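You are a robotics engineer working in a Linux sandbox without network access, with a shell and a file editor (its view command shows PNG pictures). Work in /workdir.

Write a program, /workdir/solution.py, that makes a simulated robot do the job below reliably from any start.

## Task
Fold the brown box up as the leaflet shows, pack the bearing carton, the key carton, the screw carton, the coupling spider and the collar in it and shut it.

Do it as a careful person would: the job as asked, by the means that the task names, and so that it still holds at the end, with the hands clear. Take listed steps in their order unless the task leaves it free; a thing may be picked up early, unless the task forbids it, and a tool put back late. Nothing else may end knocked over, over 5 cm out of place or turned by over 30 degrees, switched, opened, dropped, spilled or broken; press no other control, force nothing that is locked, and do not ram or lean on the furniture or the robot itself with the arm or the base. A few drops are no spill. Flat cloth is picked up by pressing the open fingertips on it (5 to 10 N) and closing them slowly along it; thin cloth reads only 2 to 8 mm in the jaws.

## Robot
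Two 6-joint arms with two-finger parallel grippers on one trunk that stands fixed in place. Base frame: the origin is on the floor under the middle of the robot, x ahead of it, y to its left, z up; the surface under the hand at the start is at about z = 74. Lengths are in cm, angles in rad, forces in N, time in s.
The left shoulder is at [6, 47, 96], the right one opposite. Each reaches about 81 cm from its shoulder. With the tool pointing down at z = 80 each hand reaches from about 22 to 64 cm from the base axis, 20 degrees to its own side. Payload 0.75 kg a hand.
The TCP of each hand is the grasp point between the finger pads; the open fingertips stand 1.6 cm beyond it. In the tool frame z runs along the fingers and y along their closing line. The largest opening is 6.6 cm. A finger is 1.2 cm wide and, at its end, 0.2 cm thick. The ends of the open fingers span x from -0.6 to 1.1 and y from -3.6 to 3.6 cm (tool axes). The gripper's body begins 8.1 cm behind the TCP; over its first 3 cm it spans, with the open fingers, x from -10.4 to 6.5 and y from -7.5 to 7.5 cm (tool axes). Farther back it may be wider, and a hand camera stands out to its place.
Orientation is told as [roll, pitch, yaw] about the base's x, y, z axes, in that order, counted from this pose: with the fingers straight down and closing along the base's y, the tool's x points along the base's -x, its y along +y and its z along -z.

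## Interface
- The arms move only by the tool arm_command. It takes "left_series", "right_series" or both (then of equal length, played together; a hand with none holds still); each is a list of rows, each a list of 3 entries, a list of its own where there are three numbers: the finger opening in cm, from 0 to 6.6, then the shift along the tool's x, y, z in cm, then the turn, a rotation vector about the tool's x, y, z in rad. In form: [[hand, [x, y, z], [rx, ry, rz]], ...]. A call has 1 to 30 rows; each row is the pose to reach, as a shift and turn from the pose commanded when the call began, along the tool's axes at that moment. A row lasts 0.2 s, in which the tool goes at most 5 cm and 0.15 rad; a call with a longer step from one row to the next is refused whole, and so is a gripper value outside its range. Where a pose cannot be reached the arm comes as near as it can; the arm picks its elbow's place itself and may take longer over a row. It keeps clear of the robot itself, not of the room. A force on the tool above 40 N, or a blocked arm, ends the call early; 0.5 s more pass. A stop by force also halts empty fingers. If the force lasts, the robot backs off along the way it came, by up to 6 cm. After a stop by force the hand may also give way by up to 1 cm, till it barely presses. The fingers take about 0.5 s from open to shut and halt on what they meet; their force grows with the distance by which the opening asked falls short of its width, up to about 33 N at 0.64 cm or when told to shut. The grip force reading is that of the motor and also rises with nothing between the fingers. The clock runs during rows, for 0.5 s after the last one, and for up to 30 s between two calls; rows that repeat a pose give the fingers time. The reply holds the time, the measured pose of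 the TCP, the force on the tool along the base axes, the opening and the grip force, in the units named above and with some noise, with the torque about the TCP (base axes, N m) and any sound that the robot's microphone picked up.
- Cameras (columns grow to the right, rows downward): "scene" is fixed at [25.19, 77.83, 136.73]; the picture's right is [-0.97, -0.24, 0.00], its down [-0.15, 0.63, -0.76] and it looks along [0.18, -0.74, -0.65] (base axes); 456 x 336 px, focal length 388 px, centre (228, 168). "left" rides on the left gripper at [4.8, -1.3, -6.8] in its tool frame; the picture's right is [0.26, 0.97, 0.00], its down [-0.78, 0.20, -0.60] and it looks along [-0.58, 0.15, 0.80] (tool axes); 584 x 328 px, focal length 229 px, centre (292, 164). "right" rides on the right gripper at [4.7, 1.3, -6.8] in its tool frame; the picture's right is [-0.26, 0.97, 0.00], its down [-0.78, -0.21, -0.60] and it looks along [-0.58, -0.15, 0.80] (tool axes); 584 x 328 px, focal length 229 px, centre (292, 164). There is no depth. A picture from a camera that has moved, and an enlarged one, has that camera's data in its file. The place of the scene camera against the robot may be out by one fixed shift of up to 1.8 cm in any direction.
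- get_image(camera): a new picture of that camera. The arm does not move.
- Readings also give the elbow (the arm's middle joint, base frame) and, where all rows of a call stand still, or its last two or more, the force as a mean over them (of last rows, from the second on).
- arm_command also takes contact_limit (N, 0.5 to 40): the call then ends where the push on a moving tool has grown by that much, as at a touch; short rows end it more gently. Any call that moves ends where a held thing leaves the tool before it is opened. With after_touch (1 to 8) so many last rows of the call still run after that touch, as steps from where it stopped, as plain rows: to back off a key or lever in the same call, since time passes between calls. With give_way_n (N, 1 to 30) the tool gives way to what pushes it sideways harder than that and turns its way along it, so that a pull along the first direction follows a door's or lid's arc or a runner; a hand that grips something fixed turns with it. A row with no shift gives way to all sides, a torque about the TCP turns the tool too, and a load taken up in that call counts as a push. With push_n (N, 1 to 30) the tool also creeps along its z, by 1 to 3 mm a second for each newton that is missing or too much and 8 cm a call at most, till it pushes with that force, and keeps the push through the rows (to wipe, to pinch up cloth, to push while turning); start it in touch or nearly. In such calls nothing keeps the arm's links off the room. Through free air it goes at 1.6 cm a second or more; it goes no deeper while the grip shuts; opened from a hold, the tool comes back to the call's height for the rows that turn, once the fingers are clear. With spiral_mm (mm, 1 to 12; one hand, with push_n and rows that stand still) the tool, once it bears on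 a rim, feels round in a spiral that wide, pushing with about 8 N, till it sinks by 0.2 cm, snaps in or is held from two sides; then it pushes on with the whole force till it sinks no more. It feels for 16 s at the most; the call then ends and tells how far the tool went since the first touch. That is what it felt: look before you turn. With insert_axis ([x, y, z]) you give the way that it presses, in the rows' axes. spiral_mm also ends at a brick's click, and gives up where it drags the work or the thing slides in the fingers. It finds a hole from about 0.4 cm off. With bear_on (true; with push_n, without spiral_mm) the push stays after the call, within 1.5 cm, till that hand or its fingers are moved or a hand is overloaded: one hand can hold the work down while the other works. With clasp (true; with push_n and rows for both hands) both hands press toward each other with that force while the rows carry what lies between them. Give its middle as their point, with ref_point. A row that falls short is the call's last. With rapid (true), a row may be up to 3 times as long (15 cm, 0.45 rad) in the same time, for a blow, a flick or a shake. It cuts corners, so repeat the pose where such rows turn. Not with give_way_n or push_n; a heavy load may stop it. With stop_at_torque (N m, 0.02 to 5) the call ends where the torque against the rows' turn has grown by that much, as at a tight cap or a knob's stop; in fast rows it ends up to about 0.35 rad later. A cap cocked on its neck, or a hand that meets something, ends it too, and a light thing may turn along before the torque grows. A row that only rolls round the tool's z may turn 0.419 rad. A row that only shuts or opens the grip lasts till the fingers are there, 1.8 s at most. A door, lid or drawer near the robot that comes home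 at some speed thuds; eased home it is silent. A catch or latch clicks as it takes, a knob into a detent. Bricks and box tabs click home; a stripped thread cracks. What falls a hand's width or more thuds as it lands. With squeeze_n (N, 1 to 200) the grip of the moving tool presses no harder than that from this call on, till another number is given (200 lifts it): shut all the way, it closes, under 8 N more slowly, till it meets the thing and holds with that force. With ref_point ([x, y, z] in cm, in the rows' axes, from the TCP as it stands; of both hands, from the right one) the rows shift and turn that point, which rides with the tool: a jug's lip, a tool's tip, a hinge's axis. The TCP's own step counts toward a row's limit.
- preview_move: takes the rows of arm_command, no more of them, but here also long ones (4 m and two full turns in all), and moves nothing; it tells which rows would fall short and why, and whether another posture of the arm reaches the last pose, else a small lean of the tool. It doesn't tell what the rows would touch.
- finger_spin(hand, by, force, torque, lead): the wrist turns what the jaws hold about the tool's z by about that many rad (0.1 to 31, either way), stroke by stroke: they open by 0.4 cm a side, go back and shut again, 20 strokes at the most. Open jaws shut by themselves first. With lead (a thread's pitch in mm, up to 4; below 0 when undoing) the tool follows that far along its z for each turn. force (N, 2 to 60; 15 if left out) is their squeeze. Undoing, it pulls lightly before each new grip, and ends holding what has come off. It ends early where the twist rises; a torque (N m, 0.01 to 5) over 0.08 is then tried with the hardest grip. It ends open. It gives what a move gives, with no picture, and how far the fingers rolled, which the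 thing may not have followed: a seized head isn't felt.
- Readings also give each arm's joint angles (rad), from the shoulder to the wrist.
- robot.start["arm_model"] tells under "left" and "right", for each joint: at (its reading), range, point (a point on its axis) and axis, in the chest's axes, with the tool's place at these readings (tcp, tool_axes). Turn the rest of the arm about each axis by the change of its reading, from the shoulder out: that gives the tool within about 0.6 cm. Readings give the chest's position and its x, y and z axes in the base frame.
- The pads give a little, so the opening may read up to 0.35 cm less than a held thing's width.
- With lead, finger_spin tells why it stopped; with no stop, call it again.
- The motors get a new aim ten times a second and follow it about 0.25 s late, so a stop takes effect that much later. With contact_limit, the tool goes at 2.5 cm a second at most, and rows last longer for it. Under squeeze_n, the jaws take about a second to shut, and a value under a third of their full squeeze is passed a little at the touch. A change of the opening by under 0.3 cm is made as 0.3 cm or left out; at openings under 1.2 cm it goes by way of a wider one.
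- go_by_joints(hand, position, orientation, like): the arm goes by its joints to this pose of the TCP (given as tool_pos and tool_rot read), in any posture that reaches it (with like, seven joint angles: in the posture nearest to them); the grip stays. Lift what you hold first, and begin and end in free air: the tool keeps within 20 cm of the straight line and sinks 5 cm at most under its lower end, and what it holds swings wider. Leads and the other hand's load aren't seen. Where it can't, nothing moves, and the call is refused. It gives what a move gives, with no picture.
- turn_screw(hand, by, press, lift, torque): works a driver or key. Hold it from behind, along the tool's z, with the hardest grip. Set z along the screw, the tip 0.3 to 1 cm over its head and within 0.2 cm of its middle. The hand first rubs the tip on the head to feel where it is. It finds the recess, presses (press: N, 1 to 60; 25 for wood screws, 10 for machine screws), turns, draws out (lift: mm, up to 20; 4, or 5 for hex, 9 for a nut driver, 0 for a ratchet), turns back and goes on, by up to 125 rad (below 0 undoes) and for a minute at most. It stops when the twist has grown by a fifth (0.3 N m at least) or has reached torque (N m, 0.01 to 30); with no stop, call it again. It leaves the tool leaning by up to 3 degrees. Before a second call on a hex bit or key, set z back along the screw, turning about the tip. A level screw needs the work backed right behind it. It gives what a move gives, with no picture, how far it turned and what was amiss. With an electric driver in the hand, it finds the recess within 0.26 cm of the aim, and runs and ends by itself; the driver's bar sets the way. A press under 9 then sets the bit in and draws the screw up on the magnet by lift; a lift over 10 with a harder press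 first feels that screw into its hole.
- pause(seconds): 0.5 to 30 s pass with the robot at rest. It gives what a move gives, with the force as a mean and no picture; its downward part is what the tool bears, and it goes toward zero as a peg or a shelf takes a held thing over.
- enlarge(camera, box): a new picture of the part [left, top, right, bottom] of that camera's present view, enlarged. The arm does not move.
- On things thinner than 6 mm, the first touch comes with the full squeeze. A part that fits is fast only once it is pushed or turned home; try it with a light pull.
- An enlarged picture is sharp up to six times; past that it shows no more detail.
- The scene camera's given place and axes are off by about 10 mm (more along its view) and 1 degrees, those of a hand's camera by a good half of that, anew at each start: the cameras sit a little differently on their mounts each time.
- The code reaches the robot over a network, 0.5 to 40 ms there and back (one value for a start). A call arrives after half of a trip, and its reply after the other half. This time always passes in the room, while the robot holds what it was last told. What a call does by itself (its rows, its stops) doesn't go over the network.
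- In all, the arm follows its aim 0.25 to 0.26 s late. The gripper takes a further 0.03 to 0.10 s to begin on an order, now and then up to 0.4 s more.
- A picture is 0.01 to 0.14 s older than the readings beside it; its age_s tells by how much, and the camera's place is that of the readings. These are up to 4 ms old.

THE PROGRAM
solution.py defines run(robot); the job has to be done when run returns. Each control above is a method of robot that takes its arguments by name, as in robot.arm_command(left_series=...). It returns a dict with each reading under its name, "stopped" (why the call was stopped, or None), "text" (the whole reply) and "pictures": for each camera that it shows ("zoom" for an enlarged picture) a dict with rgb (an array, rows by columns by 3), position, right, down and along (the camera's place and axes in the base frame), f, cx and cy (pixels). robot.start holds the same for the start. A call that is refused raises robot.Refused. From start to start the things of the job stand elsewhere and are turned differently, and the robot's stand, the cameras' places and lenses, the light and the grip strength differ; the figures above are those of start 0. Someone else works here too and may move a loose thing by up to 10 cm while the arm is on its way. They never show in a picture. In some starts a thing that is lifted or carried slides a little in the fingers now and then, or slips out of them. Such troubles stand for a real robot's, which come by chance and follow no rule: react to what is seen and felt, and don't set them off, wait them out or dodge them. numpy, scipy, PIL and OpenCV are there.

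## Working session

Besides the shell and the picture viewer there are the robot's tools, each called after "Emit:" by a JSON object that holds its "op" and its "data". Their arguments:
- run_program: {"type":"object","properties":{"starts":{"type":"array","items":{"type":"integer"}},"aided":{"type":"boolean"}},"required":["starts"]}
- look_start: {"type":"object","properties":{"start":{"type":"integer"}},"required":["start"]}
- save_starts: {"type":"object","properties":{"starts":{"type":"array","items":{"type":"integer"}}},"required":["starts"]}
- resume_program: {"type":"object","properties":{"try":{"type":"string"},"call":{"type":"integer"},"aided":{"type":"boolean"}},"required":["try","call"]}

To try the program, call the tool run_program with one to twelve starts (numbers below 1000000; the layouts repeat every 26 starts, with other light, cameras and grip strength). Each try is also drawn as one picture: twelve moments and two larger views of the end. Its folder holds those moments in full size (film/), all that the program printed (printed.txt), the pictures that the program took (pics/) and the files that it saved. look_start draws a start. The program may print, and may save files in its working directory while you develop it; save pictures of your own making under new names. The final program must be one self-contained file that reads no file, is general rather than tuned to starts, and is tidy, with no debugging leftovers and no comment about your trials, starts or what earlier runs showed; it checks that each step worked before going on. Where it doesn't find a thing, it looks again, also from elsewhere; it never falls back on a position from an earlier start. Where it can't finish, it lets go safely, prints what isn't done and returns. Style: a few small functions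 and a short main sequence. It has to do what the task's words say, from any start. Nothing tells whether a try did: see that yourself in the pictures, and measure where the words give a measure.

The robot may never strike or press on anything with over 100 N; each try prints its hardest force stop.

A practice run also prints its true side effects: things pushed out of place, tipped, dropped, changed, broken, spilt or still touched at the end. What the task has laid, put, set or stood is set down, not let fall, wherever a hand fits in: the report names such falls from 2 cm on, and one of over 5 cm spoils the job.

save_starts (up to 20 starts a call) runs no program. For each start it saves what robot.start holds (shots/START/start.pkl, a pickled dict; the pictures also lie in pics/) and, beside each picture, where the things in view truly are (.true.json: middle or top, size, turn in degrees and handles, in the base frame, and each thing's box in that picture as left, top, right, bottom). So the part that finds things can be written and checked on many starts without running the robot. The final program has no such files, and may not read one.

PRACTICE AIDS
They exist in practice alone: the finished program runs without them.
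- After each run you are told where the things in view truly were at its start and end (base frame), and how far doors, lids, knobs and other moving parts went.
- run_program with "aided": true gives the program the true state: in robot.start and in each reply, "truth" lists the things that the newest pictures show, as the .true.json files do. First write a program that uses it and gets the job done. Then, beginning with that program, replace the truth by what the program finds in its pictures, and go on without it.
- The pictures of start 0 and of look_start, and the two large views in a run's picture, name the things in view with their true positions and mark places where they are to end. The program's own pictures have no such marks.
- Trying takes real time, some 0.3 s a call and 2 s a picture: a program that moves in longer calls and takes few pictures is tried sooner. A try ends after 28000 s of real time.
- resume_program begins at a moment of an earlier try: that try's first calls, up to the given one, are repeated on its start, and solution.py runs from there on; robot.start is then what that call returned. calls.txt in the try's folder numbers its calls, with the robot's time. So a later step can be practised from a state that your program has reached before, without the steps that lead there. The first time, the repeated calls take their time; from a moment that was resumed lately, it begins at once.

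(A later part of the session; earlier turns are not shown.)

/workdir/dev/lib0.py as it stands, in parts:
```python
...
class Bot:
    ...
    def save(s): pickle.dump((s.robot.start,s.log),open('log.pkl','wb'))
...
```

Emit:
{"op": "run_program", "data": {"starts": [1000,1001,1002,1003,1004,1005]}}

```text
start 1000: the program ran to its end; ended at 2131 s after 1062 calls; force stops 0; side effects: none; picture: runs/091_start1000/film.png
truly, at the start (base frame, cm): brown box middle [32.3, 9.3, 74.1], turned -16.0 degrees; bearing carton middle [59.5, 40.6, 74.9], turned 173.0 degrees; brown box inside top [32.4, 9.5, 74.3], turned -16.0 degrees; key carton middle [54.3, 28.3, 74.9], turned 112.0 degrees; screw carton middle [63.6, 10.9, 75.0], turned 99.0 degrees; coupling spider middle [46.4, -10.2, 74.8], turned 166.0 degrees; collar middle [57.7, 2.3, 74.8], turned -129.0 degrees; brown box lid middle [38.4, 30.0, 74.1], turned to 0.0 degrees (shut 90.0, open 0.0); brown box left lid wing middle [29.3, 33.0, 74.1], turned to 0.0 degrees (shut 90.0, open 0.0); brown box back wall middle [35.4, 19.9, 74.1], turned to -0.0 degrees (shut 90.0, open 0.0); brown box left back ear middle [25.3, 22.8, 74.1], turned to 0.0 degrees (shut 90.0, open 0.0); brown box lid flap middle [41.3, 39.7, 74.1], turned to 0.0 degrees (shut 90.0, open 0.0); brown box right lid wing middle [47.7, 27.6, 74.1], turned to 0.0 degrees (shut 90.0, open 0.0); brown box right front ear middle [39.3, -4.5, 74.1], turned to -0.0 degrees (shut 90.0, open 0.0); brown box inner wall middle [27.6, -6.6, 74.1], turned to 0.0 degrees (shut 90.0, open 0.0); brown box right back ear middle [45.5, 16.9, 74.1], turned to 0.0 degrees (shut 90.0, open 0.0)
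truly, at the end (base frame, cm): brown box wall top middle [34.0, -14.0, 79.0], turned to 90.1 degrees (shut 90.0, open 0.0); brown box front wall middle [34.0, -14.3, 76.6], turned to 89.4 degrees (shut 90.0, open 0.0); brown box lid flap middle [34.0, -13.2, 76.9], turned to 86.8 degrees (shut 90.0, open 0.0); brown box inner wall middle [34.0, -13.6, 76.6], turned to 89.1 degrees (shut 90.0, open 0.0); brown box lid middle [33.9, -5.0, 78.9], turned to 92.8 degrees (shut 90.0, open 0.0); brown box left lid wing middle [26.1, -5.4, 77.1], turned to 89.1 degrees (shut 90.0, open 0.0); brown box left side middle [25.7, -5.8, 76.6], turned to 89.3 degrees (shut 90.0, open 0.0); brown box back wall middle [33.7, 3.1, 76.6], turned to 87.4 degrees (shut 90.0, open 0.0); brown box right side middle [42.0, -5.5, 76.6], turned to 90.4 degrees (shut 90.0, open 0.0); key block middle [30.5, 56.5, 76.1], turned -90.0 degrees; small drill bush middle [39.8, 56.0, 75.7], turned -90.0 degrees; small drill bush middle [44.9, 56.0, 75.7], turned -90.0 degrees; large drill bush middle [50.0, 56.0, 75.7], turned -90.0 degrees
truly, parts that move: brown box lid turns from 90 (shut) to 0 (open) degrees: 0 at the start, -3.3 to 92.8 on the way, 92.8 at the end; brown box left lid wing turns from 90 (shut) to 0 (open) degrees: 0 at the start, 0 to 155.1 on the way, 89.1 at the end; brown box back wall turns from 90 (shut) to 0 (open) degrees: -0 at the start, -1.3 to 90.5 on the way, 87.4 at the end; brown box left back ear turns from 90 (shut) to 0 (open) degrees: 0 at the start, -50 to 153.8 on the way, 89.4 at the end; brown box lid flap turns from 90 (shut) to 0 (open) degrees: 0 at the start, 0 to 121.2 on the way, 86.8 at the end; brown box right lid wing turns from 90 (shut) to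 0 (open) degrees: 0 at the start, 0 to 161.6 on the way, 94.4 at the end; brown box right front ear turns from 90 (shut) to 0 (open) degrees: -0 at the start, -75.6 to 152.9 on the way, 89.6 at the end; brown box inner wall turns from 90 (shut) to 0 (open) degrees: 0 at the start, 0 to 102.9 on the way, 89.1 at the end

start 1001: the program ran to its end; ended at 1920 s after 923 calls; force stops 0; side effects: none; picture: runs/091_start1001/film.png
truly, at the start (base frame, cm): brown box middle [36.4, -6.8, 74.1], turned 21.0 degrees; bearing carton middle [56.0, -1.0, 74.9], turned -37.0 degrees; brown box inside top [36.4, -6.6, 74.3], turned 21.0 degrees; key carton middle [50.1, 16.9, 74.9], turned 100.0 degrees; screw carton middle [61.9, -9.7, 75.0], turned 141.0 degrees; coupling spider middle [55.3, -23.1, 74.8], turned -72.0 degrees; collar middle [58.0, -36.6, 74.8], turned -106.0 degrees; brown box back wall middle [32.4, 3.6, 74.1], turned to -0.0 degrees (shut 90.0, open 0.0); brown box left front ear middle [30.7, -21.1, 74.1], turned to -0.0 degrees (shut 90.0, open 0.0); brown box wall top middle [41.4, -19.6, 74.1], turned to -0.0 degrees (shut 90.0, open 0.0); brown box right back ear middle [42.3, 7.3, 74.1], turned to 0.0 degrees (shut 90.0, open 0.0); brown box inner wall middle [42.4, -22.1, 74.1], turned to 0.0 degrees (shut 90.0, open 0.0); brown box front wall middle [40.4, -17.1, 74.1], turned to -0.0 degrees (shut 90.0, open 0.0); brown box lid middle [28.6, 13.4, 74.1], turned to 0.0 degrees (shut 90.0, open 0.0); brown box right lid wing middle [37.4, 17.2, 74.1], turned to 0.0 degrees (shut 90.0, open 0.0); brown box left back ear middle [22.6, -0.3, 74.1], turned to 0.0 degrees (shut 90.0, open 0.0)
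truly, at the end (base frame, cm): yellow hex key middle [30.5, 31.5, 80.0], turned -90.0 degrees; brown box wall top middle [34.6, -14.5, 79.0], turned to 89.8 degrees (shut 90.0, open 0.0); brown box front wall middle [34.6, -14.9, 76.6], turned to 89.4 degrees (shut 90.0, open 0.0); brown box lid flap middle [34.6, -13.7, 76.9], turned to 86.9 degrees (shut 90.0, open 0.0); brown box inner wall middle [34.6, -14.1, 76.6], turned to 89.4 degrees (shut 90.0, open 0.0); key block middle [30.5, 31.5, 76.1], turned -90.0 degrees; small drill bush middle [39.8, 31.0, 75.7], turned -90.0 degrees; brown box lid middle [34.4, -5.5, 78.9], turned to 92.8 degrees (shut 90.0, open 0.0); small drill bush middle [44.9, 31.0, 75.7], turned -90.0 degrees; brown box left lid wing middle [26.7, -5.9, 77.1], turned to 89.4 degrees (shut 90.0, open 0.0); rest button middle [42.4, 36.0, 75.5], turned -90.0 degrees; brown box left side middle [26.3, -6.4, 76.6], turned to 89.8 degrees (shut 90.0, open 0.0); brown box back wall middle [34.2, 2.6, 76.6], turned to 87.4 degrees (shut 90.0, open 0.0); brown box right side middle [42.6, -6.0, 76.6], turned to 89.5 degrees (shut 90.0, open 0.0); large drill bush middle [50.0, 31.0, 75.7], turned -90.0 degrees; bush block middle [47.5, 33.5, 74.6], turned -90.0 degrees
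truly, parts that move: brown box back wall turns from 90 (shut) to 0 (open) degrees: -0 at the start, -1.8 to 90.5 on the way, 87.4 at the end; brown box left front ear turns from 90 (shut) to 0 (open) degrees: -0 at the start, -68.1 to 153.3 on the way, 89.6 at the end; brown box wall top turns from 90 (shut) to 0 (open) degrees: -0 at the start, -0 to 97.3 on the way, 89.8 at the end; brown box right back ear turns from 90 (shut) to 0 (open) degrees: 0 at the start, -75 to 153.1 on the way, 89.4 at the end; brown box inner wall turns from 90 (shut) to 0 (open) degrees: 0 at the start, 0 to 103.3 on the way, 89.4 at the end; brown box front wall turns from 90 (shut) to 0 (open) degrees: -0 at the start, -0.2 to 90.6 on the way, 89.4 at the end; brown box lid turns from 90 (shut) to 0 (open) degrees: 0 at the start, -3.3 to 92.8 on the way, 92.8 at the end; brown box right lid wing turns from 90 (shut) to 0 (open) degrees: 0 at the start, 0 to 159.7 on the way, 93.6 at the end

start 1002: the program ran to its end; ended at 1848 s after 897 calls; force stops 0; side effects: none; picture: runs/091_start1002/film.png
truly, at the start (base frame, cm): brown box middle [33.2, -3.2, 74.1], turned -14.0 degrees; bearing carton middle [58.2, 24.8, 74.9], turned 64.0 degrees; brown box inside top [33.2, -3.1, 74.3], turned -14.0 degrees; key carton middle [61.8, 8.1, 74.9], turned 4.0 degrees; screw carton middle [60.5, -19.7, 75.0], turned 40.0 degrees; coupling spider middle [54.6, 10.6, 74.8], turned 68.0 degrees; collar middle [50.8, -26.1, 74.8], turned -125.0 degrees; brown box lid middle [38.5, 17.8, 74.1], turned to 0.0 degrees (shut 90.0, open 0.0); brown box front wall middle [30.5, -14.0, 74.1], turned to -0.0 degrees (shut 90.0, open 0.0); brown box wall top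 middle [29.8, -16.6, 74.1], turned to -0.0 degrees (shut 90.0, open 0.0); brown box inner wall middle [29.2, -19.2, 74.1], turned to 0.0 degrees (shut 90.0, open 0.0); brown box left lid wing middle [29.3, 20.4, 74.1], turned to 0.0 degrees (shut 90.0, open 0.0); brown box lid flap middle [40.9, 27.5, 74.1], turned to 0.0 degrees (shut 90.0, open 0.0); yellow hex key middle [30.5, 41.5, 80.0], turned -90.0 degrees; brown box right lid wing middle [47.8, 15.7, 74.1], turned to 0.0 degrees (shut 90.0, open 0.0); brown box right front ear middle [40.7, -16.7, 74.1], turned to -0.0 degrees (shut 90.0, open 0.0)
truly, at the end (base frame, cm): brown box wall top middle [34.1, -14.8, 79.0], turned to 90.4 degrees (shut 90.0, open 0.0); brown box front wall middle [34.1, -15.1, 76.6], turned to 89.4 degrees (shut 90.0, open 0.0); brown box lid flap middle [34.1, -14.0, 76.9], turned to 86.8 degrees (shut 90.0, open 0.0); brown box inner wall middle [34.1, -14.4, 76.6], turned to 88.8 degrees (shut 90.0, open 0.0); yellow hex key middle [30.5, 41.5, 80.0], turned -90.0 degrees; brown box lid middle [34.1, -5.7, 78.9], turned to 92.8 degrees (shut 90.0, open 0.0); brown box left lid wing middle [26.4, -6.0, 77.1], turned to 88.8 degrees (shut 90.0, open 0.0); brown box left side middle [26.0, -6.4, 76.6], turned to 89.8 degrees (shut 90.0, open 0.0); brown box back wall middle [34.2, 2.3, 76.6], turned to 87.4 degrees (shut 90.0, open 0.0); brown box right side middle [42.3, -6.5, 76.6], turned to 89.9 degrees (shut 90.0, open 0.0); key block middle [30.5, 41.5, 76.1], turned -90.0 degrees; small drill bush middle [39.8, 41.0, 75.7], turned -90.0 degrees; small drill bush middle [44.9, 41.0, 75.7], turned -90.0 degrees; large drill bush middle [50.0, 41.0, 75.7], turned -90.0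 degrees; rest button middle [42.4, 46.0, 75.5], turned -90.0 degrees; bush block middle [47.5, 43.5, 74.6], turned -90.0 degrees
truly, parts that move: brown box lid turns from 90 (shut) to 0 (open) degrees: 0 at the start, -4.2 to 92.8 on the way, 92.8 at the end; brown box front wall turns from 90 (shut) to 0 (open) degrees: -0 at the start, -0.2 to 90.6 on the way, 89.4 at the end; brown box wall top turns from 90 (shut) to 0 (open) degrees: -0 at the start, -0 to 97.5 on the way, 90.4 at the end; brown box inner wall turns from 90 (shut) to 0 (open) degrees: 0 at the start, -0.1 to 108.2 on the way, 88.8 at the end; brown box left lid wing turns from 90 (shut) to 0 (open) degrees: 0 at the start, 0 to 158.3 on the way, 88.8 at the end; brown box lid flap turns from 90 (shut) to 0 (open) degrees: 0 at the start, 0 to 119.9 on the way, 86.8 at the end; brown box right lid wing turns from 90 (shut) to 0 (open) degrees: 0 at the start, 0 to 159.6 on the way, 92.7 at the end; brown box right front ear turns from 90 (shut) to 0 (open) degrees: -0 at the start, -75.5 to 152.6 on the way, 89.6 at the end

start 1003: the program ran to its end; ended at 1789 s after 882 calls; force stops 0; side effects: none; picture: runs/091_start1003/film.png
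truly, at the start (base frame, cm): brown box middle [36.3, 6.8, 74.1], turned -7.0 degrees; bearing carton middle [59.1, 23.6, 74.9], turned -30.0 degrees; brown box inside top [36.3, 6.9, 74.3], turned -7.0 degrees; key carton middle [59.8, 14.4, 74.9], turned 170.0 degrees; screw carton middle [54.7, 8.1, 75.0], turned -165.0 degrees; coupling spider middle [58.1, 1.0, 74.8], turned -35.0 degrees; collar middle [58.6, -11.3, 74.8], turned -172.0 degrees; brown box lid middle [39.1, 28.2, 74.1], turned to 0.0 degrees (shut 90.0, open 0.0); yellow hex key middle [30.5, 51.5, 80.0], turned -90.0 degrees; brown box lid flap middle [40.4, 38.2, 74.1], turned to 0.0 degrees (shut 90.0, open 0.0); brown box right lid wing middle [48.6, 27.3, 74.1], turned to 0.0 degrees (shut 90.0, open 0.0); brown box left front ear middle [24.4, -3.0, 74.1], turned to -0.0 degrees (shut 90.0, open 0.0); brown box inner wall middle [34.2, -9.6, 74.1], turned to 0.0 degrees (shut 90.0, open 0.0); brown box left lid wing middle [29.6, 29.8, 74.1], turned to 0.0 degrees (shut 90.0, open 0.0); brown box wall top middle [34.5, -6.9, 74.1], turned to -0.0 degrees (shut 90.0, open 0.0); brown box front wall middle [34.9, -4.2, 74.1], turned to -0.0 degrees (shut 90.0, open 0.0)
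truly, at the end (base frame, cm): brown box wall top middle [32.8, -14.4, 79.0], turned to 90.4 degrees (shut 90.0, open 0.0); brown box front wall middle [32.8, -14.8, 76.6], turned to 89.4 degrees (shut 90.0, open 0.0); brown box lid flap middle [32.8, -13.6, 76.9], turned to 86.8 degrees (shut 90.0, open 0.0); brown box inner wall middle [32.8, -14.1, 76.6], turned to 88.7 degrees (shut 90.0, open 0.0); brown box lid middle [32.9, -5.4, 78.9], turned to 92.8 degrees (shut 90.0, open 0.0); brown box left lid wing middle [25.2, -5.7, 77.1], turned to 89.4 degrees (shut 90.0, open 0.0); brown box left side middle [24.7, -6.1, 76.6], turned to 89.6 degrees (shut 90.0, open 0.0); brown box right side middle [41.0, -6.1, 76.6], turned to 90.4 degrees (shut 90.0, open 0.0); brown box back wall middle [32.9, 2.7, 76.6], turned to 87.4 degrees (shut 90.0, open 0.0); yellow hex key middle [30.5, 51.5, 80.0], turned -90.0 degrees; key block middle [30.5, 51.5, 76.1], turned -90.0 degrees; small drill bush middle [39.8, 51.0, 75.7], turned -90.0 degrees; small drill bush middle [44.9, 51.0, 75.7], turned -90.0 degrees; large drill bush middle [50.0, 51.0, 75.7], turned -90.0 degrees; bush block middle [47.5, 53.5, 74.6], turned -90.0 degrees; large drill bush middle [55.1, 51.0, 75.7], turned -90.0 degrees
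truly, parts that move: brown box lid turns from 90 (shut) to 0 (open) degrees: 0 at the start, -4.4 to 92.8 on the way, 92.8 at the end; brown box lid flap turns from 90 (shut) to 0 (open) degrees: 0 at the start, 0 to 121.7 on the way, 86.8 at the end; brown box right lid wing turns from 90 (shut) to 0 (open) degrees: 0 at the start, 0 to 161.9 on the way, 94.9 at the end; brown box left front ear turns from 90 (shut) to 0 (open) degrees: -0 at the start, -59 to 153.5 on the way, 89.6 at the end; brown box inner wall turns from 90 (shut) to 0 (open) degrees: 0 at the start, 0 to 109.2 on the way, 88.7 at the end; brown box left lid wing turns from 90 (shut) to 0 (open) degrees: 0 at the start, 0 to 153.4 on the way, 89.4 at the end; brown box wall top turns from 90 (shut) to 0 (open) degrees: -0 at the start, -0 to 97.7 on the way, 90.4 at the end; brown box front wall turns from 90 (shut) to 0 (open) degrees: -0 at the start, -0.2 to 90.6 on the way, 89.4 at the end

start 1004: the program ran to its end; ended at 1775 s after 880 calls; force stops 0; side effects: none; picture: runs/091_start1004/film.png
truly, at the start (base frame, cm): brown box middle [39.5, -15.6, 74.1], turned -17.0 degrees; bearing carton middle [60.0, 20.9, 74.9], turned -31.0 degrees; brown box inside top [39.5, -15.5, 74.3], turned -17.0 degrees; key carton middle [58.4, 12.5, 74.9], turned 159.0 degrees; screw carton middle [61.1, 3.8, 75.0], turned 85.0 degrees; coupling spider middle [60.0, -14.1, 74.8], turned -42.0 degrees; collar middle [54.7, -24.7, 74.8], turned 40.0 degrees; spacer sleeve middle [37.5, 62.0, 76.1], turned -90.0 degrees; centre locator middle [40.5, 74.5, 75.3], turned -90.0 degrees; bush plate middle [30.0, 75.5, 75.9], turned -90.0 degrees; brown box front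 wall middle [36.2, -26.2, 74.1], turned to -0.0 degrees (shut 90.0, open 0.0); spacer sleeve middle [37.5, 55.5, 76.1], turned -90.0 degrees; brown box wall top middle [35.4, -28.8, 74.1], turned to 0.0 degrees (shut 90.0, open 0.0); brown box left front ear middle [26.1, -23.3, 74.1], turned to -0.0 degrees (shut 90.0, open 0.0); screw block middle [40.8, 82.5, 75.4], turned -90.0 degrees; brown box inner wall middle [34.6, -31.4, 74.1], turned to 0.0 degrees (shut 90.0, open 0.0)
truly, at the end (base frame, cm): brown box wall top middle [33.8, -14.8, 79.0], turned to 90.3 degrees (shut 90.0, open 0.0); brown box front wall middle [33.8, -15.1, 76.6], turned to 89.4 degrees (shut 90.0, open 0.0); brown box lid flap middle [33.7, -14.0, 76.9], turned to 86.8 degrees (shut 90.0, open 0.0); brown box inner wall middle [33.8, -14.4, 76.6], turned to 88.9 degrees (shut 90.0, open 0.0); yellow hex key middle [30.5, 41.5, 80.0], turned -90.0 degrees; brown box lid middle [33.6, -5.7, 78.9], turned to 92.8 degrees (shut 90.0, open 0.0); brown box left lid wing middle [25.9, -6.2, 77.1], turned to 88.5 degrees (shut 90.0, open 0.0); brown box left side middle [25.5, -6.6, 76.6], turned to 89.3 degrees (shut 90.0, open 0.0); brown box right side middle [41.8, -6.3, 76.6], turned to 89.3 degrees (shut 90.0, open 0.0); key block middle [30.5, 41.5, 76.1], turned -90.0 degrees; brown box back wall middle [33.5, 2.3, 76.6], turned to 87.4 degrees (shut 90.0, open 0.0); small drill bush middle [39.8, 41.0, 75.7], turned -90.0 degrees; small drill bush middle [44.9, 41.0, 75.7], turned -90.0 degrees; rest button middle [42.4, 46.0, 75.5], turned -90.0 degrees; large drill bush middle [50.0, 41.0, 75.7], turned -90.0 degrees; bush block middle [47.5, 43.5, 74.6], turned -90.0 degrees
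truly, parts that move: brown box front wall turns from 90 (shut) to 0 (open) degrees: -0 at the start, -0.2 to 90.6 on the way, 89.4 at the end; brown box wall top turns from 90 (shut) to 0 (open) degrees: 0 at the start, -0.1 to 97.6 on the way, 90.3 at the end; brown box left front ear turns from 90 (shut) to 0 (open) degrees: -0 at the start, -69 to 153 on the way, 89.6 at the end; brown box inner wall turns from 90 (shut) to 0 (open) degrees: 0 at the start, 0 to 103.2 on the way, 88.9 at the end; brown box left back ear turns from 90 (shut) to 0 (open) degrees: 0 at the start, -69 to 154.1 on the way, 89.4 at the end; brown box left lid wing turns from 90 (shut) to 0 (open) degrees: 0 at the start, 0 to 155.1 on the way, 88.5 at the end; brown box right front ear turns from 90 (shut) to 0 (open) degrees: 0 at the start, -75 to 153.3 on the way, 89.6 at the end; brown box left side turns from 90 (shut) to 0 (open) degrees: 0 at the start, 0 to 157.8 on the way, 89.3 at the end

start 1005: the program ran to its end; ended at 1955 s after 958 calls; force stops 0; side effects: none; picture: runs/091_start1005/film.png
truly, at the start (base frame, cm): brown box middle [34.8, 2.0, 74.1], turned 2.0 degrees; bearing carton middle [59.6, 17.3, 74.9], turned -93.0 degrees; brown box inside top [34.8, 2.2, 74.3], turned 2.0 degrees; key carton middle [54.4, 9.2, 74.9], turned -106.0 degrees; screw carton middle [57.0, -0.7, 75.0], turned 59.0 degrees; coupling spider middle [59.1, -12.1, 74.8], turned 162.0 degrees; collar middle [57.5, -25.2, 74.8], turned -1.0 degrees; brown box right back ear middle [44.8, 13.5, 74.1], turned to 0.0 degrees (shut 90.0, open 0.0); brown box back wall middle [34.3, 13.1, 74.1], turned to -0.0 degrees (shut 90.0, open 0.0); brown box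 right side middle [45.3, 2.5, 74.1], turned to 0.0 degrees (shut 90.0, open 0.0); brown box right lid wing middle [43.4, 24.3, 74.1], turned to 0.0 degrees (shut 90.0, open 0.0); brown box lid middle [33.9, 23.6, 74.1], turned to 0.0 degrees (shut 90.0, open 0.0); brown box left back ear middle [23.8, 12.6, 74.1], turned to 0.0 degrees (shut 90.0, open 0.0); brown box left side middle [24.2, 1.6, 74.1], turned to 0.0 degrees (shut 90.0, open 0.0); brown box left lid wing middle [24.3, 23.5, 74.1], turned to 0.0 degrees (shut 90.0, open 0.0); brown box right front ear middle [45.8, -8.8, 74.1], turned to -0.0 degrees (shut 90.0, open 0.0)
truly, at the end (base frame, cm): brown box wall top middle [34.4, -14.1, 78.9], turned to 90.7 degrees (shut 90.0, open 0.0); brown box front wall middle [34.4, -14.4, 76.6], turned to 89.4 degrees (shut 90.0, open 0.0); brown box lid flap middle [34.4, -13.3, 76.9], turned to 86.8 degrees (shut 90.0, open 0.0); brown box inner wall middle [34.4, -13.7, 76.6], turned to 88.5 degrees (shut 90.0, open 0.0); yellow hex key middle [30.5, 41.5, 80.0], turned -90.0 degrees; brown box lid middle [34.3, -5.0, 78.9], turned to 92.8 degrees (shut 90.0, open 0.0); brown box left lid wing middle [26.6, -5.4, 77.1], turned to 89.5 degrees (shut 90.0, open 0.0); brown box left side middle [26.1, -5.8, 76.6], turned to 89.3 degrees (shut 90.0, open 0.0); brown box back wall middle [34.2, 3.0, 76.6], turned to 87.4 degrees (shut 90.0, open 0.0); key block middle [30.5, 41.5, 76.1], turned -90.0 degrees; brown box right side middle [42.5, -5.7, 76.6], turned to 89.3 degrees (shut 90.0, open 0.0); small drill bush middle [39.8, 41.0, 75.7], turned -90.0 degrees; small drill bush middle [44.9, 41.0, 75.7], turned -90.0 degrees; rest button middle [42.4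, 46.0, 75.5], turned -90.0 degrees; large drill bush middle [50.0, 41.0, 75.7], turned -90.0 degrees; bush block middle [47.5, 43.5, 74.6], turned -90.0 degrees
truly, parts that move: brown box right back ear turns from 90 (shut) to 0 (open) degrees: 0 at the start, -74.7 to 152.6 on the way, 89.4 at the end; brown box back wall turns from 90 (shut) to 0 (open) degrees: -0 at the start, -1.5 to 90.5 on the way, 87.4 at the end; brown box right side turns from 90 (shut) to 0 (open) degrees: 0 at the start, 0 to 159.7 on the way, 89.3 at the end; brown box right lid wing turns from 90 (shut) to 0 (open) degrees: 0 at the start, 0 to 159.7 on the way, 94.1 at the end; brown box lid turns from 90 (shut) to 0 (open) degrees: 0 at the start, -3.4 to 92.9 on the way, 92.8 at the end; brown box left back ear turns from 90 (shut) to 0 (open) degrees: 0 at the start, -48.3 to 153.7 on the way, 89.4 at the end; brown box left side turns from 90 (shut) to 0 (open) degrees: 0 at the start, 0 to 151.7 on the way, 89.3 at the end; brown box left lid wing turns from 90 (shut) to 0 (open) degrees: 0 at the start, 0 to 157.3 on the way, 89.5 at the end
```

```bash
cd /workdir; for d in runs/091*; do echo $d; cat $d/printed.txt; done; cat > dev/fin.py <<'E'
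import sys,glob,numpy as np,cv2
from PIL import Image
rows=[]
for d in sorted(sum([glob.glob(f'/workdir/runs/{p}*') for p in sys.argv[1:]],[])):
    fs=[f for f in sorted(glob.glob(d+'/pics/*.png'),key=lambda f:int(f.split('/')[-1].split('_')[0])) if f.endswith(('left.png','right.png'))]
    def crop(f): return np.array(Image.open(f).convert('RGB'))[0:210,172:422]
    def sc(f):
        a=crop(f).astype(int); r,g,b=np.moveaxis(a,2,0); return min(((g>r+25)&(g>b+15)).sum(),((b>r+60)&(b>g+30)).sum())
    best=max(fs[-11:-3],key=sc)
    im=np.ascontiguousarray(np.hstack([crop(best),crop(fs[-1])])); cv2.putText(im,d.split('/')[-1],(3,204),0,.5,(0,255,0),1); rows.append(im)
while len(rows)%3: rows.append(0*rows[0])
Image.fromarray(np.vstack([np.hstack(rows[i:i+3]) for i in range(0,len(rows),3)])).save('/workdir/view/fin.png')
E
python dev/fin.py 091
```

```text
runs/091_start1000
runs/091_start1001
runs/091_start1002
runs/091_start1003
runs/091_start1004
runs/091_start1005
```

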